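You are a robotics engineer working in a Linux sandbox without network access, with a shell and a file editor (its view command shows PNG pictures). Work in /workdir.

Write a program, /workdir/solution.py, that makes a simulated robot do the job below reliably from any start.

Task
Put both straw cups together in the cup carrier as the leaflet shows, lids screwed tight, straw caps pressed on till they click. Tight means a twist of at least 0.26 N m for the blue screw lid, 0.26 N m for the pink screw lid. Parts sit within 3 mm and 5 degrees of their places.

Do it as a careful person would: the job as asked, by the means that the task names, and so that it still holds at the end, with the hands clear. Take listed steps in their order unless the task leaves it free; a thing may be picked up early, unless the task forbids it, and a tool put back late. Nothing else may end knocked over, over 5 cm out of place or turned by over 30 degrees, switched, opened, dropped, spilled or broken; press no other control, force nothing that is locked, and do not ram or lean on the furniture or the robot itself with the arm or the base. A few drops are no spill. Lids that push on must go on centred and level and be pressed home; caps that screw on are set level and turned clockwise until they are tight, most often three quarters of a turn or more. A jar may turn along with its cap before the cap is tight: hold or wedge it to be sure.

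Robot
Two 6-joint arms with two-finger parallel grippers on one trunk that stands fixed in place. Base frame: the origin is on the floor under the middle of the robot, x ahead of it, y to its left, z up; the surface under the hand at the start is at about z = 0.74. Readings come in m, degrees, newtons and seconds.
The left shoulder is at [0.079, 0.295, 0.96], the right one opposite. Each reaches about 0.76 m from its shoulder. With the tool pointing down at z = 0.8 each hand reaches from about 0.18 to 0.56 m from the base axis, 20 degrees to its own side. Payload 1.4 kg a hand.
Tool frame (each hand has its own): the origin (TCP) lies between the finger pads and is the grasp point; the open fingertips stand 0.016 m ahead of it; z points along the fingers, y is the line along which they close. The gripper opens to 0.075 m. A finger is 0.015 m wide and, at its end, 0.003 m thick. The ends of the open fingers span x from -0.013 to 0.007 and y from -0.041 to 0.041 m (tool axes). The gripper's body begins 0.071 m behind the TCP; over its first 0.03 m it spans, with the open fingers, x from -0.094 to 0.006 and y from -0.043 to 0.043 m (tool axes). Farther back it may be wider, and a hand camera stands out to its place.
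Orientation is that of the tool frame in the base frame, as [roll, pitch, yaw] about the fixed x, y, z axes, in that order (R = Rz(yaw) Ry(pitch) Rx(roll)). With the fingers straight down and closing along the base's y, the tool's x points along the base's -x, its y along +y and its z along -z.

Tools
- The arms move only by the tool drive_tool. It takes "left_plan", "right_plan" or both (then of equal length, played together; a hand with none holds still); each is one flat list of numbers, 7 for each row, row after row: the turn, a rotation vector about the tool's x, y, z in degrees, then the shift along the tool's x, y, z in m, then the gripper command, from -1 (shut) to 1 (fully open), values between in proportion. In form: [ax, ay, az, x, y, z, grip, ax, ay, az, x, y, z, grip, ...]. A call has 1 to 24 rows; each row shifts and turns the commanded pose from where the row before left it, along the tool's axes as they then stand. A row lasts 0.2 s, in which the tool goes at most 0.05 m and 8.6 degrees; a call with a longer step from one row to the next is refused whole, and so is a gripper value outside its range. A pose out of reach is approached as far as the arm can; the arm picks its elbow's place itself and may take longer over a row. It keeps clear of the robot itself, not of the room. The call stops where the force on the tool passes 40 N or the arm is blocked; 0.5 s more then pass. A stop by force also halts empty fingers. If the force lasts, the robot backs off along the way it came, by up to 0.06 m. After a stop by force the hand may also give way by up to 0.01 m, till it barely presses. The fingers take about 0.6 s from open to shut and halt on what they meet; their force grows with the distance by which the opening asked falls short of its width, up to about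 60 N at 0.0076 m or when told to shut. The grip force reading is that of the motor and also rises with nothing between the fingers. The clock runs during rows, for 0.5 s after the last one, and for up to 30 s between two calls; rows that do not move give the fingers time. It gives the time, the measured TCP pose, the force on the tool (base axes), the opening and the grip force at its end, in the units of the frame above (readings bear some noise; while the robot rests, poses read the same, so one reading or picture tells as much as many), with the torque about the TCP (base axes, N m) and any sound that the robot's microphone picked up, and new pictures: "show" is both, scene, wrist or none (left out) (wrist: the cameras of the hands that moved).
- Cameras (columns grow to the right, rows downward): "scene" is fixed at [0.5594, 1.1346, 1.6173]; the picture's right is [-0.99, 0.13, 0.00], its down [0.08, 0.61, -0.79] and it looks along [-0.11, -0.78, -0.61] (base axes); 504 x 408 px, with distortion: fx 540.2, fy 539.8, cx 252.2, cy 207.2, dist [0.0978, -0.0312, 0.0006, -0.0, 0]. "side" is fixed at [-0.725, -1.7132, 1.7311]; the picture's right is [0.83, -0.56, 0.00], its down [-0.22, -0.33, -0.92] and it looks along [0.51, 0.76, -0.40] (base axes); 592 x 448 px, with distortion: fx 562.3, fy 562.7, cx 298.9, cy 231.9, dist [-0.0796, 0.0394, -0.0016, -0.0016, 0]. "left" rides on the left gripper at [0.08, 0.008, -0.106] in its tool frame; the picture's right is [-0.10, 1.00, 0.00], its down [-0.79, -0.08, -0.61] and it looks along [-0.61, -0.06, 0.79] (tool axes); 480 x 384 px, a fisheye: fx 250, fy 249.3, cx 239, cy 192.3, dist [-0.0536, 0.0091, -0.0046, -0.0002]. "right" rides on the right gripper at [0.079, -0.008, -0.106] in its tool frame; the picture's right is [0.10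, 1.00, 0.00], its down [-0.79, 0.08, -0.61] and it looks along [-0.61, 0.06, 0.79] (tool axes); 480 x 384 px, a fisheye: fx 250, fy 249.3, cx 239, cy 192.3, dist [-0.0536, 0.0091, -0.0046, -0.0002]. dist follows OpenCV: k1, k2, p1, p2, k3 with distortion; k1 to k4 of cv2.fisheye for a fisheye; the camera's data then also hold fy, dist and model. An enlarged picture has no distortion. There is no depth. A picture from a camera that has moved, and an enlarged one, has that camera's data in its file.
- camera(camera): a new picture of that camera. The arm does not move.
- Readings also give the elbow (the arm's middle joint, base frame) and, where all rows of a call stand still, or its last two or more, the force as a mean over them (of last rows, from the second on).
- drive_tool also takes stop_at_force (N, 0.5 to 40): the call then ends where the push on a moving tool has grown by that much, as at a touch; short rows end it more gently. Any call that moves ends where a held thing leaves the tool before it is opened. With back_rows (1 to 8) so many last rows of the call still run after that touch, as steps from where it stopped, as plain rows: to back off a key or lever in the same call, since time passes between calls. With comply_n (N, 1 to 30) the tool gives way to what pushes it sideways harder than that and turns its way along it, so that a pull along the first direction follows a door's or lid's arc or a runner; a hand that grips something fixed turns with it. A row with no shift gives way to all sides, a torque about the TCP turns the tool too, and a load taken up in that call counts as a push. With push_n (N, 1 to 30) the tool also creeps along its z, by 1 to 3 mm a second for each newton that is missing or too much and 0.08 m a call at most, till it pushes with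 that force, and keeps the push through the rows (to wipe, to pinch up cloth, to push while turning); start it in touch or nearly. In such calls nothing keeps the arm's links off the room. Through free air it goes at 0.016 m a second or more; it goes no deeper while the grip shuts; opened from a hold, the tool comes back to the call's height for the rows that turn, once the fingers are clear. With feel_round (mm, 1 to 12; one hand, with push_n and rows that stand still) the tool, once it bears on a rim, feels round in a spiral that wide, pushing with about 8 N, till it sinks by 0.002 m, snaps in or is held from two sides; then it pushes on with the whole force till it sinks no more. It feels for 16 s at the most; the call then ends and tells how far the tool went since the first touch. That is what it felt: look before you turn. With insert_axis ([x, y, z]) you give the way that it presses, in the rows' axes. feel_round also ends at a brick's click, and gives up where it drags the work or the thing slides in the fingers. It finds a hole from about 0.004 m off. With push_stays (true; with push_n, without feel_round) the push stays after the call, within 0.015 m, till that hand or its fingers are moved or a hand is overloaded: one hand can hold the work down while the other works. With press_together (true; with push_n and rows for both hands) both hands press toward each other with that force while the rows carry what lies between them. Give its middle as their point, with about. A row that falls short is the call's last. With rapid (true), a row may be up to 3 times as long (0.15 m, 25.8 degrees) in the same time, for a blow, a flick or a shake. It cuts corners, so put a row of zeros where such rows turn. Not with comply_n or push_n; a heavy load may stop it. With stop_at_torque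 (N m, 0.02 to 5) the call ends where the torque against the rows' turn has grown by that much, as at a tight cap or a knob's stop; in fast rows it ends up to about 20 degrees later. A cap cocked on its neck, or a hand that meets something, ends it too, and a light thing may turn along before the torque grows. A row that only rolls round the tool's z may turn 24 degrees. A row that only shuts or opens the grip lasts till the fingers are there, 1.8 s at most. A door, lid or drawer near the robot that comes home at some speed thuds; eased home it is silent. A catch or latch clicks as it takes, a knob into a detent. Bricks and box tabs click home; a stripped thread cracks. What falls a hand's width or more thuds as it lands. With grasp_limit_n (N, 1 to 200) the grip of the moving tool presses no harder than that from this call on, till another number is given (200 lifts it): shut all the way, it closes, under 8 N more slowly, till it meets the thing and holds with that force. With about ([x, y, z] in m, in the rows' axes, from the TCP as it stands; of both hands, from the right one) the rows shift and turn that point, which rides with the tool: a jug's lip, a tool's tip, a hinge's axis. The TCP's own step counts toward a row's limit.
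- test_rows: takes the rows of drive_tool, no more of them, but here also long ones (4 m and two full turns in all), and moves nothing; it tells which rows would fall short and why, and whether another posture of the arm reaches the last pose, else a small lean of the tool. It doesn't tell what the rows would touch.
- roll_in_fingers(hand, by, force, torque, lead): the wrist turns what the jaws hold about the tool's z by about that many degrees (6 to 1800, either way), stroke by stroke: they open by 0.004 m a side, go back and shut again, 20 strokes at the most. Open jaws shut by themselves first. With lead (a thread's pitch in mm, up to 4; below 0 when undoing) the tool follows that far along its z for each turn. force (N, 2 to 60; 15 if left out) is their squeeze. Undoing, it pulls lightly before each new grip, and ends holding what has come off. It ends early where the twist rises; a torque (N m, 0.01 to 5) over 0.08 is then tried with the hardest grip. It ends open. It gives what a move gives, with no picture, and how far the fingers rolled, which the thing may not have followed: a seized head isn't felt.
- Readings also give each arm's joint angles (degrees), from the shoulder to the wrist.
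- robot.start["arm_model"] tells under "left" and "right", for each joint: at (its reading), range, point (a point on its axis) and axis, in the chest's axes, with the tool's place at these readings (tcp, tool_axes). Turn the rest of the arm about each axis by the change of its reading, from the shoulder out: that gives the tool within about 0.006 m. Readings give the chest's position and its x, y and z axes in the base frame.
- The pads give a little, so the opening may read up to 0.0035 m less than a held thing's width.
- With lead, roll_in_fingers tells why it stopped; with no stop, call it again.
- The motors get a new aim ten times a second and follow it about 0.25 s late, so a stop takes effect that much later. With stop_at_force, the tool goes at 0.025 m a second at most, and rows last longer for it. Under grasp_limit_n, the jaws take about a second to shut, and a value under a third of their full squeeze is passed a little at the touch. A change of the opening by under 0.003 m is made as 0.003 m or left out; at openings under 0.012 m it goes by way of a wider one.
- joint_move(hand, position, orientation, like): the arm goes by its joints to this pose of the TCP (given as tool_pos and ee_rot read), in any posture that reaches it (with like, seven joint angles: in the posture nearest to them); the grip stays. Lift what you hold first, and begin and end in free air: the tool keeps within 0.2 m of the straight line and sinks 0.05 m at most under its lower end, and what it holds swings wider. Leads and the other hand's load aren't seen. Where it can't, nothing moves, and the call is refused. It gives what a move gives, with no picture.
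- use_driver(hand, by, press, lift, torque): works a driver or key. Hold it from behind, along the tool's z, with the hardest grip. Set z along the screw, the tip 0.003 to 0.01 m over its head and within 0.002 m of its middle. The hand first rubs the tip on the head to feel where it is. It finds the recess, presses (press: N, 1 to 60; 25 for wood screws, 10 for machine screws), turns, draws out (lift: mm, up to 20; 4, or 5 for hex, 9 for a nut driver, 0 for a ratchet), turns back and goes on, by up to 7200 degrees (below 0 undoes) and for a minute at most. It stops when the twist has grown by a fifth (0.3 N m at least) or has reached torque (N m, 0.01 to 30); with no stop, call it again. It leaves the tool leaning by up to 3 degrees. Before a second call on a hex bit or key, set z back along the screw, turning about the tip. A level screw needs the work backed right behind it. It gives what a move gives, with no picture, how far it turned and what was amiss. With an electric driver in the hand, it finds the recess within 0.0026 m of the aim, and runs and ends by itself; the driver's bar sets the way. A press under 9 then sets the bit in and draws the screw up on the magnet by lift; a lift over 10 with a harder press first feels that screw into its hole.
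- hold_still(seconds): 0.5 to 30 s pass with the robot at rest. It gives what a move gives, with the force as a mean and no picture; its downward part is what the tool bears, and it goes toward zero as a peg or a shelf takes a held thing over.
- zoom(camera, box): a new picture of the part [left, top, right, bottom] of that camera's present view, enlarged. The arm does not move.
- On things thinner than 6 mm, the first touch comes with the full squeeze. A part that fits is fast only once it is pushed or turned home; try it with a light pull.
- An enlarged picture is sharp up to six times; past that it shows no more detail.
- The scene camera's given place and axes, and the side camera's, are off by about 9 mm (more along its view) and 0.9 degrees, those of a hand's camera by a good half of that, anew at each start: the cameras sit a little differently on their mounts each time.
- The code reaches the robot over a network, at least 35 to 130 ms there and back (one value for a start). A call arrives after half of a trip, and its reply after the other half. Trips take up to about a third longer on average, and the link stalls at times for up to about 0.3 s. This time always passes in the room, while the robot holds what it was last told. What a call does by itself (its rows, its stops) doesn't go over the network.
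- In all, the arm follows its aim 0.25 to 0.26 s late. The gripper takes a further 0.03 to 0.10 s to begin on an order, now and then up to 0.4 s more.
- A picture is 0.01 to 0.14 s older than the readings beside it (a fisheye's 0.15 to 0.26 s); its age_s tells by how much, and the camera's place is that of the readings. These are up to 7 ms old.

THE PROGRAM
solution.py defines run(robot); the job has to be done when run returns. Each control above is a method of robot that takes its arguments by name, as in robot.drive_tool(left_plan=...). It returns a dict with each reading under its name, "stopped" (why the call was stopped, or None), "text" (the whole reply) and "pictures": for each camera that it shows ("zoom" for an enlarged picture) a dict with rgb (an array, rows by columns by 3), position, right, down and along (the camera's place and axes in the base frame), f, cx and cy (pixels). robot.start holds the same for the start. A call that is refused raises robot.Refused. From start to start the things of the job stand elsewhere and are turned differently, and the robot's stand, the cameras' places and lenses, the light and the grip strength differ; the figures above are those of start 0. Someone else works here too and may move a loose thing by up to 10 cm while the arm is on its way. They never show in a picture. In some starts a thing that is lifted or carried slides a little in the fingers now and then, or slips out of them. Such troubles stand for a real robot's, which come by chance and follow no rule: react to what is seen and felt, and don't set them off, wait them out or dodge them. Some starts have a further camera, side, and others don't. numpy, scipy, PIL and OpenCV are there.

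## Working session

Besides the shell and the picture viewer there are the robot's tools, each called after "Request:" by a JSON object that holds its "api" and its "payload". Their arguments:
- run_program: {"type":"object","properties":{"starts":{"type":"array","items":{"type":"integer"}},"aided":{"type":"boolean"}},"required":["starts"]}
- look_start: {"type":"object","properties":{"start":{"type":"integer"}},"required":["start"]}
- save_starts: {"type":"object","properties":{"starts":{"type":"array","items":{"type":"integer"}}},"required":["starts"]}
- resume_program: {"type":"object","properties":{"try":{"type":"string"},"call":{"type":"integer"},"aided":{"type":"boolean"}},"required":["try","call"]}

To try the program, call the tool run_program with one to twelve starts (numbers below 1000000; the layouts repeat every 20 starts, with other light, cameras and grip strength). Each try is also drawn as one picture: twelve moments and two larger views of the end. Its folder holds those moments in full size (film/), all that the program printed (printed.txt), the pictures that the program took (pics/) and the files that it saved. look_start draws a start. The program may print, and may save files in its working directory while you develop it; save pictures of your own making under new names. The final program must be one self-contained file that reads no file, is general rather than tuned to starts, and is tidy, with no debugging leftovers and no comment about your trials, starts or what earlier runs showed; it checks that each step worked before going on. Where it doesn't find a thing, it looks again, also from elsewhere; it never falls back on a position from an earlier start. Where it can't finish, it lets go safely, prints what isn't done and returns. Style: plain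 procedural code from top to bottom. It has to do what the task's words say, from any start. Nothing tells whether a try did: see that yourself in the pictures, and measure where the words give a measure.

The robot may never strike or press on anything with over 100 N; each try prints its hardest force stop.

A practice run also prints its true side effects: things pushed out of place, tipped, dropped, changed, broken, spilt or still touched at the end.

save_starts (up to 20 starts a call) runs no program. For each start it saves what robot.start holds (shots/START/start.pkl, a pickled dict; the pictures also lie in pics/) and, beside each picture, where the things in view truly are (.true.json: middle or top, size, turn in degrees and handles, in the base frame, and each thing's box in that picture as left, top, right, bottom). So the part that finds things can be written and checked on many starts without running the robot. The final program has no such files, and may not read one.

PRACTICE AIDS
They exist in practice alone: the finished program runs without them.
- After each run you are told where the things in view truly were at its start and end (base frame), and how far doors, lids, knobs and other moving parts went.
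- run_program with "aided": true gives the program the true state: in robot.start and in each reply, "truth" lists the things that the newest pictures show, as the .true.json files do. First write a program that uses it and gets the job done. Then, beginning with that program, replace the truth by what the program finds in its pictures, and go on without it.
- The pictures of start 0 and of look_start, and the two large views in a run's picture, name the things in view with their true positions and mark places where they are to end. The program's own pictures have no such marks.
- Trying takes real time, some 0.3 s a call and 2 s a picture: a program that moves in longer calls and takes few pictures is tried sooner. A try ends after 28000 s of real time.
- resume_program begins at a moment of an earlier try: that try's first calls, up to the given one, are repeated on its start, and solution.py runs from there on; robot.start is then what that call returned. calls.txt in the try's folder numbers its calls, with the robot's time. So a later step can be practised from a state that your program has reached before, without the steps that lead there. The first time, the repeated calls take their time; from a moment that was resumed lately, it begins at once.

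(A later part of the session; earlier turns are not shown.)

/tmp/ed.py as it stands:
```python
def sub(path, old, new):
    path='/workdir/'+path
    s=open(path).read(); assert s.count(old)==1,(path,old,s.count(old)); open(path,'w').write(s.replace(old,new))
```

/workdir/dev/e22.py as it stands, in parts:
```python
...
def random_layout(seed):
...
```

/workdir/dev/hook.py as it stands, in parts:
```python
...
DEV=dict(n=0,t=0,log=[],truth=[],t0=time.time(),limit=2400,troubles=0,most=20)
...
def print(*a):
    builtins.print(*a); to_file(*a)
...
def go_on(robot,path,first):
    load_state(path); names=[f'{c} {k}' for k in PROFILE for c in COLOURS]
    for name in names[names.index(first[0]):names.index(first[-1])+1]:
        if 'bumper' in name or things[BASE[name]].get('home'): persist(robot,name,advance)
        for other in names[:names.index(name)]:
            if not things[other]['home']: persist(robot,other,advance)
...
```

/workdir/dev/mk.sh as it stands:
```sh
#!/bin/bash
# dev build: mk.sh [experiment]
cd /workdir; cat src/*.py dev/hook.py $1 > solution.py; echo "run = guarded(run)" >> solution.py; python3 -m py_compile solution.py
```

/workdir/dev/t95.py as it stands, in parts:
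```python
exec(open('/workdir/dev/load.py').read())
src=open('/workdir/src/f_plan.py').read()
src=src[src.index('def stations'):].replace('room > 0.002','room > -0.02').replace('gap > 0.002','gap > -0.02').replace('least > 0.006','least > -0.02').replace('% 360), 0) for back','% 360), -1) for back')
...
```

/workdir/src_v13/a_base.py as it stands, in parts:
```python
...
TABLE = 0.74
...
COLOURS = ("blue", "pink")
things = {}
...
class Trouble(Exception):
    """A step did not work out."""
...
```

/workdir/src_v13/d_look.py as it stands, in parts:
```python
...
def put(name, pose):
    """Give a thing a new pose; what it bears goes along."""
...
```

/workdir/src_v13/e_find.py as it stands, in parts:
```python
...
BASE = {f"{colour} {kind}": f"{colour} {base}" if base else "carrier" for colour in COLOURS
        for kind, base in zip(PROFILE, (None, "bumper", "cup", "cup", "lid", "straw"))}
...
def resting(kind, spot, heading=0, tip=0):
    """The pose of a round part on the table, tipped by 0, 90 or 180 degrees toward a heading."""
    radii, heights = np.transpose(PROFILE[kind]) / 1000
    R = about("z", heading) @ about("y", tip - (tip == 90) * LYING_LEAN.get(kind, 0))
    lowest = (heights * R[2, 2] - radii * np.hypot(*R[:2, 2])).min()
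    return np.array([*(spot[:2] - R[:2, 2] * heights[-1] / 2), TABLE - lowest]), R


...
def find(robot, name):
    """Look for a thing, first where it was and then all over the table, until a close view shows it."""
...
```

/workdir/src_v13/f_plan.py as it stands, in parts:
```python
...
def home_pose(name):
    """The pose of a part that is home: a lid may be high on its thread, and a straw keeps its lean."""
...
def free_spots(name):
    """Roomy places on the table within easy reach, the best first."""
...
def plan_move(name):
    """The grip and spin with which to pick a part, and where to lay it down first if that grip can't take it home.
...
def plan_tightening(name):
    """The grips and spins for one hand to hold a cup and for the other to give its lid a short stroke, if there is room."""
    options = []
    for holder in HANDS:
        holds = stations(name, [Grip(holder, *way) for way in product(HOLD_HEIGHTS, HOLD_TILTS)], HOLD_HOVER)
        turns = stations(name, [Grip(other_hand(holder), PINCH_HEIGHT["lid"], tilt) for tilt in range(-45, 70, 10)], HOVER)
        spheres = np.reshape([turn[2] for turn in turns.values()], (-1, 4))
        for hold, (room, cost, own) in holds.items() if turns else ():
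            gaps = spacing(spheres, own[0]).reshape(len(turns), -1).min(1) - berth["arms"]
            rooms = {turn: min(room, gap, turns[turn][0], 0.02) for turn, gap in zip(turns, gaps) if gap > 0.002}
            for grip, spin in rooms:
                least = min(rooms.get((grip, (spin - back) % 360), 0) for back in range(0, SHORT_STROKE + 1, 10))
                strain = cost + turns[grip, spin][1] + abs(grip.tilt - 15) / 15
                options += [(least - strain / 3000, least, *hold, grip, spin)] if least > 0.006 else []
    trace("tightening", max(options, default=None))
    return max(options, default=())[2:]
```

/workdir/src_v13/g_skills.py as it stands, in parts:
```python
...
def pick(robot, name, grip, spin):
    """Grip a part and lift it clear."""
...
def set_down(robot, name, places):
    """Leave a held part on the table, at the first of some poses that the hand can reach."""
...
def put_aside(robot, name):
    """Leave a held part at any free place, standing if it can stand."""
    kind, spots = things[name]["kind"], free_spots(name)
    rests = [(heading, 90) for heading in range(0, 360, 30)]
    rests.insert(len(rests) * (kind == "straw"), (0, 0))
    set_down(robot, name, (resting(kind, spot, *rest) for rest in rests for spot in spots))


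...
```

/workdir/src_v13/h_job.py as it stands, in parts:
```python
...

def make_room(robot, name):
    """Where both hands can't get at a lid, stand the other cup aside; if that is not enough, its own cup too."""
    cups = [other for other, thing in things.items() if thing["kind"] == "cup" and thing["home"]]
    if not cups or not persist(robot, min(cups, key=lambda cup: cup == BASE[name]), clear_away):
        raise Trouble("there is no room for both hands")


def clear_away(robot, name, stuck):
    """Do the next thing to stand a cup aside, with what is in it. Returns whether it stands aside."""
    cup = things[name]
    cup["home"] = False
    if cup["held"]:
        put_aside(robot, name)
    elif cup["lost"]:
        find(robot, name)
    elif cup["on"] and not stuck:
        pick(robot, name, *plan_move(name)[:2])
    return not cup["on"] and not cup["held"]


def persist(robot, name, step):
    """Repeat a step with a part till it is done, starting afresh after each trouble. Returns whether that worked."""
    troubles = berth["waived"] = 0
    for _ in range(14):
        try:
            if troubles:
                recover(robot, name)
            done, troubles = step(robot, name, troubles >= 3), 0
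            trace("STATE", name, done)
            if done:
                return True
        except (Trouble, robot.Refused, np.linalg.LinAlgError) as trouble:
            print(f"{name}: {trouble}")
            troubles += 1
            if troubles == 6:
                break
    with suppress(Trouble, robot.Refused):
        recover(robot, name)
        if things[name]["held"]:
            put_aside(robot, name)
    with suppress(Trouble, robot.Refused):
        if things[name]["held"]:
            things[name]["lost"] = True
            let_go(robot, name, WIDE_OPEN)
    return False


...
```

```bash
cd /workdir; sed -n 1,60p src/a_base.py | grep -n import; grep -n "def obstacles" -A42 src/c_motion.py; grep -n "def clearance" -A22 src/c_motion.py; grep -n "def put\b" -A16 src/*.py; grep -n "def known" -A6 src/*.py
```

```text
7:import re
8:from collections import namedtuple
9:from contextlib import suppress
10:from itertools import combinations, product
12:import cv2
13:import numpy as np
14:from scipy.linalg import block_diag
15:from scipy.spatial.distance import cdist
16:from scipy.spatial.transform import Rotation
50:def obstacles(hand, leave_out=(), parked=True):
51-    """All that a hand may hit: the surroundings, the things and the other arm, parked or as it is."""
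52-    fixed = [("", (low + high) / 2, np.eye(3), (high - low) / 2, 0) for low, high in KEEP_OUT]
53-    world = boxes_of({name: thing for name, thing in things.items() if name not in leave_out and not carried(name)}, fixed)
54-    other = other_hand(hand)
55-    shapes = arm_spheres(other, PARKED[other] if parked else joints_for(other, true_pose(other)), WIDE_OPEN)
56-    world["arm"] = [spheres + [0, 0, 0, berth["arms"]] for spheres in shapes]
57-    return world
58-
59-
60-def distances(spheres, world):
61-    """The distance of the spheres from each of the boxes."""
62-    beyond = np.maximum(abs((spheres[:, :3] - world["middle"][:, None]) @ world["axes"]) - world["half"][:, None], 0)
63-    across = np.maximum(np.hypot(beyond[..., 0], beyond[..., 1]) - world["radius"][:, None], 0)
64-    return (np.hypot(across, beyond[..., 2]) - spheres[:, 3]).min(1)
65-
66-
67-def spacing(spheres, others):
68-    """The distance of each of the spheres from the nearest of some others."""
69-    return (cdist(spheres[:, :3], others[:, :3]) - others[:, 3]).min(1) - spheres[:, 3]
70-
71-
72-def clearance(hand, q, gap, world, touching=None, load=None):
73-    """How far the arm and its load keep from everything; the fingers may be at the things in touching."""
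74-    body, fingers = arm_spheres(hand, q, gap)
75-    if load is not None:
76-        fingers = np.vstack([fingers, placed(load, tool_at(hand, q))])
77-    gaps = [distances(body, world).min(), (body[:, 2] - body[:, 3]).min() - TABLE]
78-    if touching is None:
79-        gaps += [distances(fingers, world).min(), (fingers[:, 2] - fingers[:, 3]).min() - TABLE]
80-    else:
81-        gaps.append(distances(fingers, world)[~np.isin(world["names"], touching)].min())
82-    own, other = np.vstack([body, fingers[::3]]), np.vstack([world["arm"][0], world["arm"][1][::3]])
83-    return min(*gaps, spacing(own, other).min())
84-
85-
86-def raised(hand, q, lift, back=0):
87-    """The joints for the tool so much higher and drawn back, tipped outward as far as the reach needs."""
88-    p, R = tool_at(hand, q)
89-    for stretch, tip in product((overreach(hand, q) + 2, 90), range(0, 60, 3)):
90-        higher = joints_for(hand, (p + lift * UP - back * R[:, 2], rot(-np.radians(tip) * about("z", q[0])[:, 1]) @ R))
91-        if joint_room(higher) > min(3, joint_room(q) - 0.1) and overreach(hand, higher) < stretch:
92-            return higher
72:def clearance(hand, q, gap, world, touching=None, load=None):
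73-    """How far the arm and its load keep from everything; the fingers may be at the things in touching."""
74-    body, fingers = arm_spheres(hand, q, gap)
75-    if load is not None:
76-        fingers = np.vstack([fingers, placed(load, tool_at(hand, q))])
77-    gaps = [distances(body, world).min(), (body[:, 2] - body[:, 3]).min() - TABLE]
78-    if touching is None:
79-        gaps += [distances(fingers, world).min(), (fingers[:, 2] - fingers[:, 3]).min() - TABLE]
80-    else:
81-        gaps.append(distances(fingers, world)[~np.isin(world["names"], touching)].min())
82-    own, other = np.vstack([body, fingers[::3]]), np.vstack([world["arm"][0], world["arm"][1][::3]])
83-    return min(*gaps, spacing(own, other).min())
84-
85-
86-def raised(hand, q, lift, back=0):
87-    """The joints for the tool so much higher and drawn back, tipped outward as far as the reach needs."""
88-    p, R = tool_at(hand, q)
89-    for stretch, tip in product((overreach(hand, q) + 2, 90), range(0, 60, 3)):
90-        higher = joints_for(hand, (p + lift * UP - back * R[:, 2], rot(-np.radians(tip) * about("z", q[0])[:, 1]) @ R))
91-        if joint_room(higher) > min(3, joint_room(q) - 0.1) and overreach(hand, higher) < stretch:
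92-            return higher
93-    return q
94-
src/d_look.py:48:def put(name, pose):
src/d_look.py-49-    """Give a thing a new pose; what it bears goes along."""
src/d_look.py-50-    change = compose(pose, inverse(things[name]["pose"]))
src/d_look.py-51-    if things[name]["kind"] in PROFILE:
src/d_look.py-52-        change = pose[0] - things[name]["pose"][0], np.eye(3)
src/d_look.py-53-    for other, thing in things.items():
src/d_look.py-54-        if name in stack_under(other)[1:]:
src/d_look.py-55-            thing["pose"] = compose(change, thing["pose"])
src/d_look.py-56-    things[name]["pose"] = pose
src/d_look.py-57-
src/d_look.py-58-
src/d_look.py-59-def burden(name, pose):
src/d_look.py-60-    """Copies of all that a thing bears, as they would stand if it had this pose."""
src/d_look.py-61-    base, copies = things[name], []
src/d_look.py-62-    for other, thing in things.items():
src/d_look.py-63-        if thing["on"] == name:
src/d_look.py-64-            seat = (SEAT[thing["kind"]] * UP, np.eye(3)) if base["kind"] in PROFILE else compose(inverse(base["pose"]), thing["pose"])
src/d_look.py:43:def known(hand=""):
src/d_look.py-44-    """The things whose place is known; of carried ones, only that in this hand."""
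src/d_look.py-45-    return {name: thing for name, thing in things.items() if not lost(name) and (thing["held"] == hand or not carried(name))}
src/d_look.py-46-
src/d_look.py-47-
src/d_look.py-48-def put(name, pose):
src/d_look.py-49-    """Give a thing a new pose; what it bears goes along."""
```

```bash
cd /workdir; python3 - <<'P'
exec(open('/tmp/ed.py').read())
s=open('src/h_job.py').read()
a=s.index('def make_room'); b=s.index('def persist')
s=s[:a]+'''def make_room(robot, name):
    """Where both hands can't get at a lid, stand its cup on the table at a place where they can."""
    cup = things[BASE[name]]
    cup["places"] = roomy_places(name)
    if not cup["places"] or not persist(robot, BASE[name], stand_aside):
        raise Trouble("there is no room for both hands")


def stand_aside(robot, name, stuck):
    """Do the next thing to stand a cup at one of its places, with what is in it. Returns whether it stands on the table."""
    cup = things[name]
    cup["home"] = False
    if cup["held"] and stuck:
        put_aside(robot, name)
    elif cup["held"]:
        set_down(robot, name, cup["places"])
    elif cup["lost"]:
        find(robot, name)
    else:
        pick(robot, name, *plan_move(name)[:2])
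    return not cup["on"] and not cup["held"]


'''+s[b:]
open('src/h_job.py','w').write(s)
sub('src/f_plan.py','''    return max(options, default=())[2:]
''','''    return max(options, default=())[2:]


def roomy_places(name):
    """The free places for a lid's cup at which both hands could get at the lid."""
    cup, places = BASE[name], []
    pose = things[cup]["pose"]
    for spot in free_spots(cup):
        put(cup, resting("cup", spot))
        if len(places) < 3 and plan_tightening(name):
            places.append(things[cup]["pose"])
    put(cup, pose)
    return places
''')
P
cat > dev/t98.py <<'E'
exec(open('/workdir/dev/load.py').read())
import os; os.environ['SEED']='1'
r=pickle.load(open('/workdir/shots/0/start.pkl','rb')); T={}
exec(open('/workdir/dev/e22.py').read())
def sync():
    for n in BASE:
        if things[n]['home']: things[n]['pose']=home_pose(n)
for seed in range(int(sys.argv[1]),int(sys.argv[2])):
    random_layout(seed); things.update(T)
    for name in [f'{c} {k}' for k in ('bumper','cup','basket','lid') for c in COLOURS]:
        things[name].update(on=BASE[name],home=True,turned=600); sync()
        if name=='pink lid':
            t=time.process_time(); print(seed,[p[0][:2].round(2).tolist() for p in roomy_places(name)],round(time.process_time()-t),flush=True)
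E
export OMP_NUM_THREADS=1 OPENBLAS_NUM_THREADS=1; (python3 dev/t98.py 1 7 & python3 dev/t98.py 7 13; wait)
```

```text
1 [[0.37, -0.12], [0.35, 0.2], [0.45, -0.17]] 5
7 [[0.4, -0.15], [0.3, 0.03], [0.3, -0.1]] 6
2 [[0.4, 0.15], [0.4, -0.27], [0.3, -0.25]] 4
8 [[0.45, 0.13], [0.4, 0.2], [0.3, -0.12]] 5
3 [[0.37, 0.18], [0.3, 0.13], [0.42, 0.25]] 5
9 [[0.4, 0.13], [0.4, -0.2], [0.3, 0.13]] 5
4 [[0.35, -0.07], [0.45, -0.1], [0.4, -0.17]] 6
10 [[0.32, 0.05], [0.45, 0.08], [0.3, -0.05]] 6
5 [[0.42, -0.1], [0.3, -0.07], [0.5, -0.05]] 6
11 [[0.4, 0.1], [0.37, -0.25], [0.3, 0.1]] 6
6 [[0.42, 0.15], [0.37, -0.22], [0.47, -0.17]] 4
12 [[0.47, 0.08], [0.42, -0.3], [0.45, 0.18]] 4
```

```bash
cd /workdir; cat > dev/e23.py <<'E'
DEV['limit']=800; DEV['most']=3
_pt=plan_tightening
def plan_tightening(name):
    return () if things[BASE[name]]['pose'][0][2]>TABLE+0.004 else _pt(name)
def run(robot):
    go_on(robot,'/workdir/runs/038_start92/state_378.pkl',['pink lid'])
    persist(robot,'pink lid',advance)
E
dev/mk.sh dev/e23.py
```

```text
(no output)
```

Request:
{"api": "resume_program", "payload": {"try": "038_start92", "call": 378, "aided": true}}

```text
start 92: the program ran to its end; ended at 624 s after 84 calls; force stops 0; side effects: none; picture: runs/043_start92/film.png
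truly, at the start (base frame, m): cup carrier middle [0.345, -0.158, 0.748], turned -85.0 degrees; blue bumper middle [0.28, 0.054, 0.756], turned 9.0 degrees; blue cup middle [0.603, 0.061, 0.787], turned -41.0 degrees; fruit basket middle [0.492, 0.267, 0.779], turned 10.0 degrees; blue straw middle [0.488, -0.1, 0.81], turned 20.0 degrees; pink bumper middle [0.537, -0.251, 0.756], turned -8.0 degrees; pink cup middle [0.473, -0.352, 0.787], turned 23.0 degrees; fruit basket middle [0.623, -0.46, 0.779], turned -6.0 degrees; pink straw middle [0.508, -0.157, 0.81], turned 20.0 degrees; blue screw lid middle [0.402, 0.07, 0.755], turned -45.0 degrees; blue straw cap middle [0.49, -0.023, 0.749], turned -78.0 degrees; pink screw lid middle [0.383, -0.351, 0.755], turned 175.0 degrees; pink straw cap middle [0.643, -0.27, 0.749], turned -89.0 degrees; straw stand middle [0.498, -0.129, 0.76], turned -70.0 degrees
truly, at the end (base frame, m): cup carrier middle [0.345, -0.159, 0.748], turned -85.0 degrees; blue bumper middle [0.344, -0.107, 0.761], turned -39.0 degrees; blue cup middle [0.343, -0.106, 0.796], turned 164.0 degrees; blue straw middle [0.488, -0.1, 0.81], turned 20.0 degrees; pink bumper middle [0.351, -0.212, 0.761], turned -7.0 degrees; pink cup middle [0.351, -0.212, 0.796], turned 63.0 degrees; fruit basket middle [0.35, -0.211, 0.812], turned 45.0 degrees; pink straw middle [0.508, -0.157, 0.81], turned 20.0 degrees; blue screw lid middle [0.343, -0.106, 0.846], turned 75.0 degrees; blue straw cap middle [0.49, -0.023, 0.749], turned -78.0 degrees; pink screw lid middle [0.351, -0.212, 0.846], turned 117.0 degrees; pink straw cap middle [0.643, -0.27, 0.749], turned -89.0 degrees; straw stand middle [0.498, -0.129, 0.76], turned -70.0 degrees;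 leaflet middle [0.778, -0.11, 0.873], turned -86.0 degrees
```

```bash
cd /workdir; cut -c1-190 runs/043_start92/trace.txt | grep -v " look "
```

```text
[378 0s] settled? pink lid [ 0.11 -0.08  0.24] 0.0 0.0
[378 0s] tightening (0.018778444741168594, 0.02, Grip(hand='left', height=-0.039, tilt=-52, skew=0, short=0), 60, Grip(hand='right', height=0.012, tilt=45, skew=0, short=0), 50)
[378 0s] tightening (0.01879316947822771, 0.02, Grip(hand='left', height=-0.039, tilt=-52, skew=0, short=0), 70, Grip(hand='right', height=0.012, tilt=45, skew=0, short=0), 60)
[378 0s] tightening (0.018982358833696426, 0.02, Grip(hand='left', height=-0.039, tilt=-52, skew=0, short=0), 50, Grip(hand='right', height=0.012, tilt=45, skew=0, short=0), 60)
[378 0s] plan pink cup 28.5 Grip(hand='right', height=0.066, tilt=-10, skew=0, short=0) 0 None
[388 517s]    in hand pink cup 0.83 [53] 0 0
[388 517s] STATE pink cup False
        truth pink cup [0.356, -0.211] z0.791 yaw -72 t0
[396 530s] STATE pink cup True
        truth pink cup [0.369, 0.05] z0.74 yaw 64 t0
[396 530s] STATE pink lid False
        truth pink screw lid [0.369, 0.05] z0.822 yaw 121 t0
[396 530s] settled? pink lid [0.11 0.12 0.25] 0.0 0.0
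[396 530s] tightening (0.018770422641193652, 0.02, Grip(hand='left', height=-0.039, tilt=-52, skew=0, short=0), 60, Grip(hand='right', height=0.012, tilt=45, skew=0, short=0), 50)
[416 565s]    wring 3 [ 0.7 -0.9  0. ] [ 0.04 -0.13  0.34] [0.  0.4 0. ] [-0.09  0.06 -0.22] 0.0563 0.0508 [-0.8  -1.09 -0.21] [0.1  0.11 0.28]
[417 566s]    wring 5 [ 0.5 -0.9 -2.2] [ 0.05 -0.11  0.58] [-1.7  0.2 -0.4] [-0.02 -0.04 -0.51] 0.0563 0.0508 [-0.08  0.13  0.09] [0.47 0.03 0.32]
[418 567s] stroke 5 0.58
        truth blue screw lid [0.343, -0.106] z0.831 yaw 75 t0 | blue cup [0.343, -0.106] z0.749 yaw 164 t0 | pink screw lid [0.371, 0.049] z0.822 yaw 120 t0 | pink cup [0.371, 0.049] z0.74 y
[425 578s] STATE pink lid False
        truth pink screw lid [0.371, 0.049] z0.822 yaw 117 t0
[425 578s] settled? pink lid [0.05 0.01 0.97] 0.0 0.0
[425 578s] STATE pink lid True
        truth pink screw lid [0.371, 0.049] z0.822 yaw 117 t0
[425 578s] plan pink cup 14.6 Grip(hand='right', height=0.066, tilt=25, skew=0, short=0) 45 None
[441 605s]    in hand pink cup 0.94 [285] 0 0
[444 609s]    in hand pink cup 0.91 [227] 0 0
[444 609s] align pink cup [-9.3   0.78 13.31] 0.7 in hand [-0.72 -0.06  7.46]
        truth cup carrier [0.345, -0.159] z0.74 yaw -85 t0 | pink bumper [0.353, -0.211] z0.745 yaw -9 t0 | pink cup [0.351, -0.209] z0.789 yaw 63 t1
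[446 612s]    nudge [0.91 0.56 4.94] [0.   0.   0.25 0.   0.   0.27]
[447 613s]    nudge [0.97 0.17 4.44] [0.  0.  0.2 0.  0.  0. ]
[450 614s] align pink cup [-0.45  0.12  2.95] 0.1 in hand [-0.72 -0.06  7.45]
        truth cup carrier [0.345, -0.159] z0.74 yaw -85 t0 | pink bumper [0.353, -0.211] z0.745 yaw -9 t0 | pink cup [0.354, -0.211] z0.779 yaw 64 t1
[454 617s] entering pink cup [-0.57  0.61 -9.19] [-0.1  1.4  0. ]
        truth cup carrier [0.345, -0.159] z0.74 yaw -85 t0 | pink bumper [0.35, -0.212] z0.744 yaw -8 t4 | pink cup [0.351, -0.211] z0.766 yaw 64 t2
[457 619s] entering pink cup [  0.95   0.45 -10.31] [2.  1.2 0.3]
        truth cup carrier [0.345, -0.159] z0.74 yaw -85 t0 | pink bumper [0.351, -0.212] z0.745 yaw -7 t0 | pink cup [0.351, -0.212] z0.766 yaw 63 t0
[458 620s] down pink cup [0.   1.01 0.52] [-0.6  0.5  1.1]
[462 624s] STATE pink cup False
        truth pink cup [0.351, -0.212] z0.749 yaw 63 t0
[462 624s] settled? pink cup [ 0.41  0.14 -0.57] 0.6 0.6
[462 624s] STATE pink cup True
        truth pink cup [0.351, -0.212] z0.749 yaw 63 t0
[462 624s] settled? pink lid [0.24 0.18 0.28] 0.6 0.6
[462 624s] STATE pink lid True
        truth pink screw lid [0.351, -0.212] z0.831 yaw 117 t0
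[462 624s] real 315
```

```bash
cd /workdir; dev/final.sh; grep -n "trace\|DEV\|pickle\|open(" solution.py; cat src/a_base.py src/c_motion.py | grep -v "^ *trace("
```

```text
  2392  14768 114513 solution.py
"""Put two straw cups together in their carrier.

The hand cameras find the parts by fitting their known outlines. The same fit tells where
each hand truly is, so the arms' errors are learnt on the way. Lengths are in metres (shape
tables in millimetres), angles in degrees unless a rotation vector holds them.
"""
import re
from collections import namedtuple
from contextlib import suppress
from itertools import combinations, product

import cv2
import numpy as np
from scipy.linalg import block_diag
from scipy.spatial.distance import cdist
from scipy.spatial.transform import Rotation

TABLE = 0.74
UP = np.array([0.0, 0.0, 1.0])
HANDS = ("left", "right")
COLOURS = ("blue", "pink")

things = {}
arms = {}
errors = {}
heard = []
berth = {"arms": 0, "waived": 0}
chance = np.random.default_rng(0)


class Trouble(Exception):
    """A step did not work out."""


# ---------------------------------------------------------------- geometry

def rot(vector):
    return cv2.Rodrigues(np.asarray(vector, float))[0]


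def rotvec(R):
    return Rotation.from_matrix(R).as_rotvec()


def about(axis, degrees):
    return rot(np.radians(degrees) * np.eye(3)["xyz".index(axis)])


def unit(v):
    return v / (np.linalg.norm(v, axis=-1, keepdims=True) + 1e-12)


def skew(v):
    return np.array([[0, -v[2], v[1]], [v[2], 0, -v[0]], [-v[1], v[0], 0]])


def angle(a, b):
    return np.degrees(np.arccos(np.clip(unit(a) @ unit(b), -1, 1)))


def swing(a, b):
    """The shortest turn that takes direction a to direction b."""
    return rot(unit(np.cross(a, b)) * np.radians(angle(a, b)))


def compose(a, b):
    return a[0] + a[1] @ b[0], a[1] @ b[1]


def inverse(a):
    return -a[1].T @ a[0], a[1].T


def shifted(pose, by):
    return pose[0] + by, pose[1]


def point_on(pose, height):
    return pose[0] + height * pose[1][:, 2]


def twisted(pose, twist):
    return pose[0] + twist[3:], rot(twist[:3]) @ pose[1]


def twist_between(a, b):
    return np.r_[rotvec(b[1] @ a[1].T), b[0] - a[0]]


# ---------------------------------------------------------------- the arms' kinematics

SIDE = {"left": 1, "right": -1}
FINGERS_DOWN = np.diag([-1.0, 1.0, -1.0])
WRIST_TO_TCP = np.array([-0.044, 0.0, -0.1663])
STRAIGHT_ELBOW = 13.76
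SAFE_ELBOW = 47
JOINT_LOW = np.array([-140.0, -62, 18, -88, -88, -118])
JOINT_HIGH = np.array([140.0, 118, 175, 88, 88, 118])


def arm_base(hand):
    return np.array([0.06, 0.3 * SIDE[hand], 0.96])


def chain(hand, q):
    """A point on each joint's axis, the axes, and the tool's pose."""
    base = arm_base(hand)
    R1 = about("z", q[0])
    shoulder = base + 0.02 * R1[:, 0]
    elbow = shoulder + 0.264 * (R1 @ about("y", q[1]))[:, 2]
    forearm_end = elbow + R1 @ about("y", q[1] + q[2] - 90) @ [0.245, 0, 0.06]
    R4 = R1 @ about("y", q[1] + q[2] + q[3] - 180)
    wrist = forearm_end - 0.074 * R4[:, 2]
    R6 = R4 @ about("x", q[4]) @ about("z", q[5])
    points = np.array([base, shoulder, elbow, forearm_end, wrist, wrist])
    axes = np.array([UP, R1[:, 1], R1[:, 1], R1[:, 1], R4[:, 0], R6[:, 2]])
    return points, axes, (wrist + R6 @ WRIST_TO_TCP, R6 @ FINGERS_DOWN)


def tool_at(hand, q):
    return chain(hand, q)[2]


def jacobian(hand, q):
    points, axes, (tcp, _) = chain(hand, q)
    return np.vstack([axes.T, np.cross(axes, tcp - points).T])


def joints_for(hand, pose):
    """The joint angles for a tool pose; out of reach, the arm points there with a straight elbow."""
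    G = pose[1] @ FINGERS_DOWN
    w = pose[0] - G @ WRIST_TO_TCP - arm_base(hand)
    turn = np.degrees(np.arctan2(w[1], w[0]))
    M = about("z", -turn) @ G
    pitch = np.arctan2(M[0, 2], M[2, 2])
    lean, roll = -np.arcsin(np.clip(M[1, 2], -1, 1)), np.arctan2(M[1, 0], M[1, 1])
    out, up = np.hypot(w[0], w[1]) - 0.02 + 0.074 * np.sin(pitch), w[2] + 0.074 * np.cos(pitch)
    span, upper, fore = np.hypot(out, up), 0.264, np.hypot(0.245, 0.06)
    bend = np.arccos(np.clip((span ** 2 - upper ** 2 - fore ** 2) / (2 * upper * fore), -1, 1))
    lift = np.arctan2(out, up) - np.arctan2(fore * np.sin(bend), upper + fore * np.cos(bend))
    lift, bend, pitch, lean, roll = np.degrees([lift, bend, pitch, lean, roll])
    elbow = bend + STRAIGHT_ELBOW
    return np.array([turn, lift, elbow, pitch - lift - elbow + 180, lean, roll])


def joint_room(q):
    """Degrees to the nearest joint limit; a nearly straight elbow counts as one."""
    return min((q - JOINT_LOW).min(), (JOINT_HIGH - q).min(), (q[2] - 30) / 2)


# ---------------------------------------------------------------- where the hands truly are
# The true pose differs from the read one by a twist. That twist is a Gaussian process over
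# the postures: offsets and slow drifts of the joints, their play, and errors of the mounts.

JOINT_OFFSET = np.radians([1.0, 1.0, 1.2, 2.0, 2.0, 3.0])
JOINT_DRIFT = np.radians([0.3, 0.4, 0.4, 0.5, 0.5, 0.5])
JOINT_PLAY = np.radians([0.15, 0.12, 0.12, 0.2, 0.2, 0.25])
MOUNT_ERROR = np.r_[np.radians([0.7, 0.7, 0.7]), 0.003, 0.003, 0.003]
TOOL_ERROR = np.r_[np.radians([0.7, 0.7, 0.7]), 0.001, 0.001, 0.001]
LOOSE_ERROR = np.r_[np.radians([0.3, 0.3, 0.3]), 0.001, 0.001, 0.001]
MAP_ERROR = np.r_[0, 0, np.radians(3), 0.02, 0.02, 0.005]


def posture(hand, q):
    """What the error process needs to know about a posture."""
    tcp, R = tool_at(hand, q)

    def lever(point):
        return np.block([[np.eye(3), np.zeros((3, 3))], [-skew(tcp - point), np.eye(3)]])

    J = jacobian(hand, q)
    fixed = np.hstack([J * JOINT_OFFSET, lever(arm_base(hand)) * MOUNT_ERROR,
                       np.kron(np.eye(2), R) * TOOL_ERROR])
    return dict(hand=hand, q=q, J=J, fixed=fixed, map=lever([0.45, 0, TABLE]) * MAP_ERROR,
                travel=arms[hand]["travel"] + abs(q - arms[hand]["q"]))


def covariance(rows, columns):
    def stack(postures, key):
        return np.array([p[key] for p in postures])

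    def outer(key, weight=None):
        a, b = stack(rows, key), stack(columns, key)
        if weight is None:
            return np.einsum("aik,bjk->aibj", a, b)
        return np.einsum("aik,abk,bjk->aibj", a, weight, b)

    apart = stack(rows, "q")[:, None] - stack(columns, "q")
    near = np.exp(-0.5 * ((apart / 45) ** 2).sum(2))
    moved = abs(stack(rows, "travel")[:, None] - stack(columns, "travel"))
    joints = near[..., None] * JOINT_DRIFT ** 2 + np.exp(-moved / 6) * JOINT_PLAY ** 2
    own = outer("fixed") + outer("J", joints) + np.einsum("ab,ij->aibj", near, np.diag(LOOSE_ERROR ** 2))
    same = stack(rows, "hand")[:, None] == stack(columns, "hand")
    return (own * same[:, None, :, None] + outer("map")).reshape(6 * len(rows), -1)


def learn(fixes):
    """Take in fixes: postures with the information on their twist, and that times the twist (evidence)."""
    own = [[fix for fix in errors.get("fixes", []) + fixes if fix["hand"] == hand] for hand in HANDS]
    fixes = [fix for series in own for fix in series[:6] + series[6:][-34:]]
    known = block_diag(*[fix["information"] for fix in fixes])
    gain = np.linalg.inv(np.eye(len(known)) + known @ covariance(fixes, fixes))
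    errors.update(fixes=fixes, weights=gain @ np.concatenate([fix["evidence"] for fix in fixes]), certainty=gain @ known)


def errors_at(postures):
    """The expected twists from the read poses to the true ones, and their covariance."""
    prior = covariance(postures, postures)
    if not errors:
        return np.zeros((len(postures), 6)), prior
    link = covariance(postures, errors["fixes"])
    return (link @ errors["weights"]).reshape(-1, 6), prior - link @ errors["certainty"] @ link.T


def true_pose(hand, q=None):
    q = arms[hand]["q"] if q is None else q
    return twisted(tool_at(hand, q), errors_at([posture(hand, q)])[0][0])


def true_joints(hand, pose):
    """The joint readings at which the tool truly has this pose."""
    q = joints_for(hand, pose)
    for _ in range(2):
        q = joints_for(hand, twisted(pose, -errors_at([posture(hand, q)])[0][0]))
    return q


def overreach(hand, q):
    """By how many degrees the elbow has to be straighter than is good: near its full reach, an arm strays from its readings."""
    return 0 if q[2] > SAFE_ELBOW + 20 else max(0, SAFE_ELBOW - true_joints(hand, tool_at(hand, q))[2])


# ---------------------------------------------------------------- room for the arms

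# The robot's own plate, and what lies beyond the work table: lowest and highest corners.
KEEP_OUT = np.array([[(-0.2, -0.5, 0.8), (0.175, 0.5, 0.895)], [(0.79, -1, 0.7), (1.2, 1, 0.9)],
                     [(0, 0.67, 0.7), (1.2, 1, 0.85)], [(0, -1, 0.7), (1.2, -0.67, 0.85)]])
BODY = np.array([(x, y, -86, 18) for x in (-77, -44, -11) for y in (-36, -12, 12, 36)]
                + [(-44, 0, z, 33) for z in (-115, -145)]
                + [(15, 0, -114, 14), (45, 0, -114, 12), (87, 0, -116, 23)]) / 1000
FINGER = np.array([(x, thick / 2, z, thick / 2)
                   for z, thick in ((14, 3), (7, 4), (0, 5), (-8, 7), (-16, 9), (-26, 15), (-38, 22), (-54, 28))
                   for x in np.linspace(7 - thick / 2, 0.87 * z - 18 + thick / 2, 4)]) / 1000


def placed(spheres, pose):
    return np.c_[spheres[:, :3] @ pose[1].T + pose[0], spheres[:, 3]]


def arm_spheres(hand, q, gap):
    """Spheres (x, y, z, radius) that fill the arm, and those that fill its fingers."""
    points, axes, tool = chain(hand, q)
    links = np.vstack([np.linspace(points[2], points[3], 6), points[4], points[4] + 0.05 * axes[4]])
    finger = FINGER + [0, gap / 2, 0, 0]
    return (np.vstack([np.c_[links, np.full(len(links), 0.036)], placed(BODY, tool)]),
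            placed(np.vstack([finger, finger * [1, -1, 1, 1]]), tool))


def load_spheres(hand):
    """Points all over what a hand holds, in its tool frame."""
    spheres, part = [], things.get(held_by(hand))
    if part is None:
        return np.zeros((0, 4))
    for radius, low, high in solids(part["kind"]):
        for z in np.linspace(low, high, 2 + int((high - low) / 0.015)):
            turns = np.linspace(0, 2 * np.pi, 12 if radius > 0.01 else 3, endpoint=False)
            spheres += [(radius * np.cos(turn), radius * np.sin(turn), z, 0) for turn in turns]
    return placed(np.array(spheres), part["in_hand"])


def boxes_of(named, boxes=()):
    """Things as rounded boxes: names, middles, axes, half sizes and radii."""
    boxes = list(boxes)
    for name, thing in named.items():
        p, R = thing["pose"]
        for solid in solids(thing["kind"]):
            radius, low, high = (solid[0], solid[1] * UP, solid[2] * UP) if len(solid) == 3 else (0, *solid)
            boxes.append((name, p + R @ (low + high) / 2, R, (high - low) / 2, radius))
    return dict(zip(("names", "middle", "axes", "half", "radius"), map(np.array, zip(*boxes))))


def obstacles(hand, leave_out=(), parked=True):
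    """All that a hand may hit: the surroundings, the things and the other arm, parked or as it is."""
    fixed = [("", (low + high) / 2, np.eye(3), (high - low) / 2, 0) for low, high in KEEP_OUT]
    world = boxes_of({name: thing for name, thing in things.items() if name not in leave_out and not carried(name)}, fixed)
    other = other_hand(hand)
    shapes = arm_spheres(other, PARKED[other] if parked else joints_for(other, true_pose(other)), WIDE_OPEN)
    world["arm"] = [spheres + [0, 0, 0, berth["arms"]] for spheres in shapes]
    return world


def distances(spheres, world):
    """The distance of the spheres from each of the boxes."""
    beyond = np.maximum(abs((spheres[:, :3] - world["middle"][:, None]) @ world["axes"]) - world["half"][:, None], 0)
    across = np.maximum(np.hypot(beyond[..., 0], beyond[..., 1]) - world["radius"][:, None], 0)
    return (np.hypot(across, beyond[..., 2]) - spheres[:, 3]).min(1)


def spacing(spheres, others):
    """The distance of each of the spheres from the nearest of some others."""
    return (cdist(spheres[:, :3], others[:, :3]) - others[:, 3]).min(1) - spheres[:, 3]


def clearance(hand, q, gap, world, touching=None, load=None):
    """How far the arm and its load keep from everything; the fingers may be at the things in touching."""
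    body, fingers = arm_spheres(hand, q, gap)
    if load is not None:
        fingers = np.vstack([fingers, placed(load, tool_at(hand, q))])
    gaps = [distances(body, world).min(), (body[:, 2] - body[:, 3]).min() - TABLE]
    if touching is None:
        gaps += [distances(fingers, world).min(), (fingers[:, 2] - fingers[:, 3]).min() - TABLE]
    else:
        gaps.append(distances(fingers, world)[~np.isin(world["names"], touching)].min())
    own, other = np.vstack([body, fingers[::3]]), np.vstack([world["arm"][0], world["arm"][1][::3]])
    return min(*gaps, spacing(own, other).min())


def raised(hand, q, lift, back=0):
    """The joints for the tool so much higher and drawn back, tipped outward as far as the reach needs."""
    p, R = tool_at(hand, q)
    for stretch, tip in product((overreach(hand, q) + 2, 90), range(0, 60, 3)):
        higher = joints_for(hand, (p + lift * UP - back * R[:, 2], rot(-np.radians(tip) * about("z", q[0])[:, 1]) @ R))
        if joint_room(higher) > min(3, joint_room(q) - 0.1) and overreach(hand, higher) < stretch:
            return higher
    return q


def dense(corners, degrees=2.5):
    path = [corners[0]]
    for a, b in zip(corners, corners[1:]):
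        path += list(np.linspace(a, b, 2 + int(abs(b - a).max() / degrees))[1:])


def route(hand, goal):
    """A path of joint angles to a pose, over whatever stands between."""
    start, end, gap = joints_for(hand, true_pose(hand)), joints_for(hand, goal), arms[hand]["gap"]
    world, load = obstacles(hand, parked=False), load_spheres(hand)
    ends = [(tool_at(hand, q)[0], clearance(hand, q, gap, world, load=load) - 0.003) for q in (start, end)]
    detours = [(lift, 0) for lift in (0, 0.04, 0.08, 0.13, 0.19)] + [(0, 0.09), (0.05, 0.09)]
    rises, falls = ({detour: raised(hand, q, *detour) for detour in detours} for q in (start, end))
    best, best_margin = None, -0.015
    for first, second in sorted(product(detours, detours), key=np.sum):
        path, margin = dense([start, rises[first], falls[second], end]), 1
        for q in path:
            wanted = min(0.03, *(room + 0.25 * np.linalg.norm((tool_at(hand, q)[0] - p)[:2]) for p, room in ends))
            margin = min(margin, clearance(hand, q, gap, world, load=load) - wanted)
            if margin <= best_margin:
                break
        else:
            best, best_margin = path, margin
            if margin >= 0:
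                break
    if best is None:
        raise Trouble(f"no free way for the {hand} hand")
    return best


# ---------------------------------------------------------------- moving
# Each joint is a spring with friction. Its command is set ahead of the wanted angle by the lag
# that friction causes, and by the deflection that gives a wanted force.

STIFFNESS = np.radians([80, 80, 80, 10, 10, 10])
FRICTION = np.array([0.3, 0.89, 0.51, 0.45, 0.44, 0.43])
FRICTION_ONSET = np.array([0.15, 0.05, 0.07, 0.11, 0.11, 0.08])
SAG = np.array([0, -0.24, 0, -0.07, 0, 0])
WIDE_OPEN = 0.075
PARKED = {hand: np.array([40.0 * SIDE[hand], -5, 100, 70, 0, 0]) for hand in HANDS}


def other_hand(hand):
    return HANDS[1 - HANDS.index(hand)]


def held_by(hand):
    return next((name for name, thing in things.items() if thing["held"] == hand), None)


def joints_read(reply, hand):
    turn = Rotation.from_euler("xyz", reply[hand + "_ee_rot"], degrees=True)
    return joints_for(hand, (np.array(reply[hand + "_tool_pos"]), turn.as_matrix()))


def note(reply):
    heard.append(reply.get("heard") or "")
    for hand, arm in arms.items():
        q = joints_read(reply, hand)
        arm.update(q=q, travel=arm["travel"] + abs(q - arm["q"]), gap=reply[hand + "_finger_gap"], squeeze=reply[hand + "_finger_force"],
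                   force=np.array(reply[hand + "_ft_force"]), torque=np.array(reply[hand + "_torque"]))


def waypoints(hand, path):
    """The commanded poses from now on through a list of joint angles, no more than a row apart.

    A nearly straight elbow is moved slowly, and gets time to settle.
    """
    poses = [tool_at(hand, arms[hand]["aim"])]
    elbows = np.clip([aim[2] for aim in (arms[hand]["aim"], *path)], 24, SAFE_ELBOW)
    delays = abs(np.diff(800 / (elbows - STRAIGHT_ELBOW)))
    for aim, delay in zip(path, delays):
        start, step = poses[-1], twist_between(poses[-1], tool_at(hand, aim))
        parts = 1 + int(max(np.degrees(np.linalg.norm(step[:3])) / 8.5, np.linalg.norm(step[3:]) / 0.049, delay))
        poses += [twisted(start, step * (i + 1) / parts) for i in range(parts)]
    return poses + poses[-1:] * min(6, int(delays.sum() / 2))


def rows_through(poses, grip):
    steps = [compose(inverse(a), b) for a, b in zip(poses, poses[1:])]
    return [float(value) for p, R in steps for value in (*np.degrees(rotvec(R)), *p, grip)]


def send(robot, aims, still=1, **options):
    """Command each hand through its list of joint angles."""
    poses = {hand: waypoints(hand, path) for hand, path in aims.items()}
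    count = max(map(len, poses.values())) + still
    for series in poses.values():
        series += series[-1:] * (count - len(series))
    for first in range(0, count - 1, 24):
        reply = robot.drive_tool(**{hand + "_plan": rows_through(series[first:first + 25], arms[hand]["grip"])
                                    for hand, series in poses.items()}, **options)
        note(reply)
        short = re.search(r"out of reach.*?row (\d+).*", reply["text"])
        if reply["stopped"] or short:
            for hand, series in poses.items():
                arm = arms[hand]
                pressing = not reply["stopped"] and arm["force"][2] > 7
                arm["aim"] = joints_for(hand, series[first + int(short[1]) - 1]) if pressing else arm["q"] + SAG
                arm["lag"] = np.zeros(6)
            berth["arms"] += 0.005 * ("other arm" in reply["text"])
            raise Trouble(reply["stopped"] or short[0])
    for hand, path in aims.items():
        arms[hand]["aim"] = [arms[hand]["aim"], *path][-1]


def paced(hand, path, speed):
    """Points on a path of joint angles, one for each row, with a gentle start and end."""
    poses = [tool_at(hand, q) for q in path]
    steps = np.array([twist_between(a, b) for a, b in zip(poses, poses[1:])])
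    rows = np.maximum(np.degrees(np.linalg.norm(steps[:, :3], axis=1)) / 7.5, np.linalg.norm(steps[:, 3:], axis=1) / speed / 0.2)
    along = np.r_[0, np.cumsum(rows + 1e-9)]
    count = int(along[-1] + 2.3) if along[-1] > 0.5 else 1
    pace = np.cumsum(np.minimum(1, 0.4 * np.minimum(np.arange(1, count + 1), np.arange(count, 0, -1))))
    return np.array([np.interp(pace / pace[-1] * along[-1], along, column) for column in np.transpose(path)]).T


def deflection(hand, q, force, twist=0):
    """How far the command must lie ahead for the fingers to push down with a force and to twist clockwise."""
    push = -force * UP
    return jacobian(hand, q).T @ np.r_[np.cross(PINCH * tool_at(hand, q)[1][:, 2], push) - twist * UP, push] / STIFFNESS


def follow(robot, paths, speed=0.22, still=1, force=0):
    """Move along paths of joint angles, which are meant as those of an arm without errors."""
    aims = {}
    for hand, path in paths.items():
        arm, aims[hand] = arms[hand], []
        before = arm["q"]
        for point in paced(hand, path, speed):
            q = true_joints(hand, tool_at(hand, point))
            arm["lag"] = arm["lag"] + (np.sign(q - before) * FRICTION - arm["lag"]) * (1 - np.exp(-abs(q - before) / FRICTION_ONSET))
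            aims[hand].append(np.clip(q + arm["lag"] + SAG + deflection(hand, q, force), JOINT_LOW, JOINT_HIGH))
            before = q
    send(robot, aims, still)


def settle_lag(hand, start):
    """After a free move, bring the believed command into line with where the arm has got to."""
    arm = arms[hand]
    trust = np.exp(-abs(arm["q"] - start) / 1.5)
    seen = np.clip(arm["aim"] - arm["q"] - SAG, -1.2 * FRICTION, 1.2 * FRICTION)
    arm["lag"] = trust * seen + (1 - trust) * arm["lag"]
    arm["aim"] = arm["q"] + arm["lag"] + SAG


def line(hand, goal):
    start = true_pose(hand)
    twist = twist_between(start, goal)
    count = 2 + int(np.linalg.norm(twist[3:]) / 0.01 + np.linalg.norm(twist[:3]) / 0.05)
    path = [joints_for(hand, twisted(start, share * twist)) for share in np.linspace(0, 1, count)]
    if min(map(joint_room, path[1:])) < -1:
        raise Trouble(f"out of the {hand} hand's reach")
    return path


def move_freely(robot, paths, speed=0.22, still=1):
    starts = {hand: arms[hand]["q"] for hand in paths}
    follow(robot, paths, speed, still)
    for hand, start in starts.items():
        settle_lag(hand, start)


def move(robot, hand, goal, speed=0.1, still=1):
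    """Move straight to a pose through free air."""
    move_freely(robot, {hand: line(hand, goal)}, speed, still)


def rise(robot, hand, lift):
    """Take the tool up, tipping it if the reach needs that."""
    q = joints_for(hand, true_pose(hand))
    path = [raised(hand, q, share * lift) for share in np.linspace(0, 1, 2 + int(lift / 0.01))]
    move_freely(robot, {hand: path}, 0.08)


def turn_joints(robot, hand, turns):
    """Turn some joints by a little, and leave the others stuck where they are."""
    arm = arms[hand]
    lag = np.where(turns == 0, arm["lag"], np.sign(turns) * FRICTION)
    rows = 1 + int(abs(turns).max() / 0.6)
    send(robot, {hand: np.linspace(arm["aim"], arm["aim"] + turns + 0.8 * (lag - arm["lag"]), rows + 1)[1:]})
    arm["lag"] = lag


def travel(robot, hand, goal):
    """Go to a pose over the things on the table; a hand that is watching makes room first."""
    arms[hand]["watching"] = False
    if arms[other_hand(hand)]["watching"]:
        park(robot, other_hand(hand))
    move_freely(robot, {hand: route(hand, goal)}, still=2)


def park(robot, hand):
    parked = tool_at(hand, PARKED[hand])
    if np.linalg.norm(true_pose(hand)[0] - parked[0]) > 0.04:
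        travel(robot, hand, parked)


def set_gap(robot, hand, gap, rows=3):
    arms[hand]["grip"] = float(np.clip(2 * gap / WIDE_OPEN - 1, -1, 1))
    send(robot, {hand: []}, rows)


def shut(robot, hand, force):
    arms[hand]["grip"] = -1.0
    send(robot, {hand: []}, 5, grasp_limit_n=force)


def press(robot, hand, force, pose=None, rows=4, still=2):
    """Change the push on something that holds the tool at a pose."""
    arm = arms[hand]
    q = arm["q"] if pose is None else true_joints(hand, pose)
    arm["lag"] = np.zeros(6)
    send(robot, {hand: np.linspace(arm["aim"], q + SAG + deflection(hand, q, force), rows + 1)[1:]}, still)


def unload(robot, hand, pose=None):
    press(robot, hand, 0, pose, 3, 1)
    arms[hand]["lag"] = np.clip(arms[hand]["aim"] - arms[hand]["q"] - SAG, -FRICTION, FRICTION)
```

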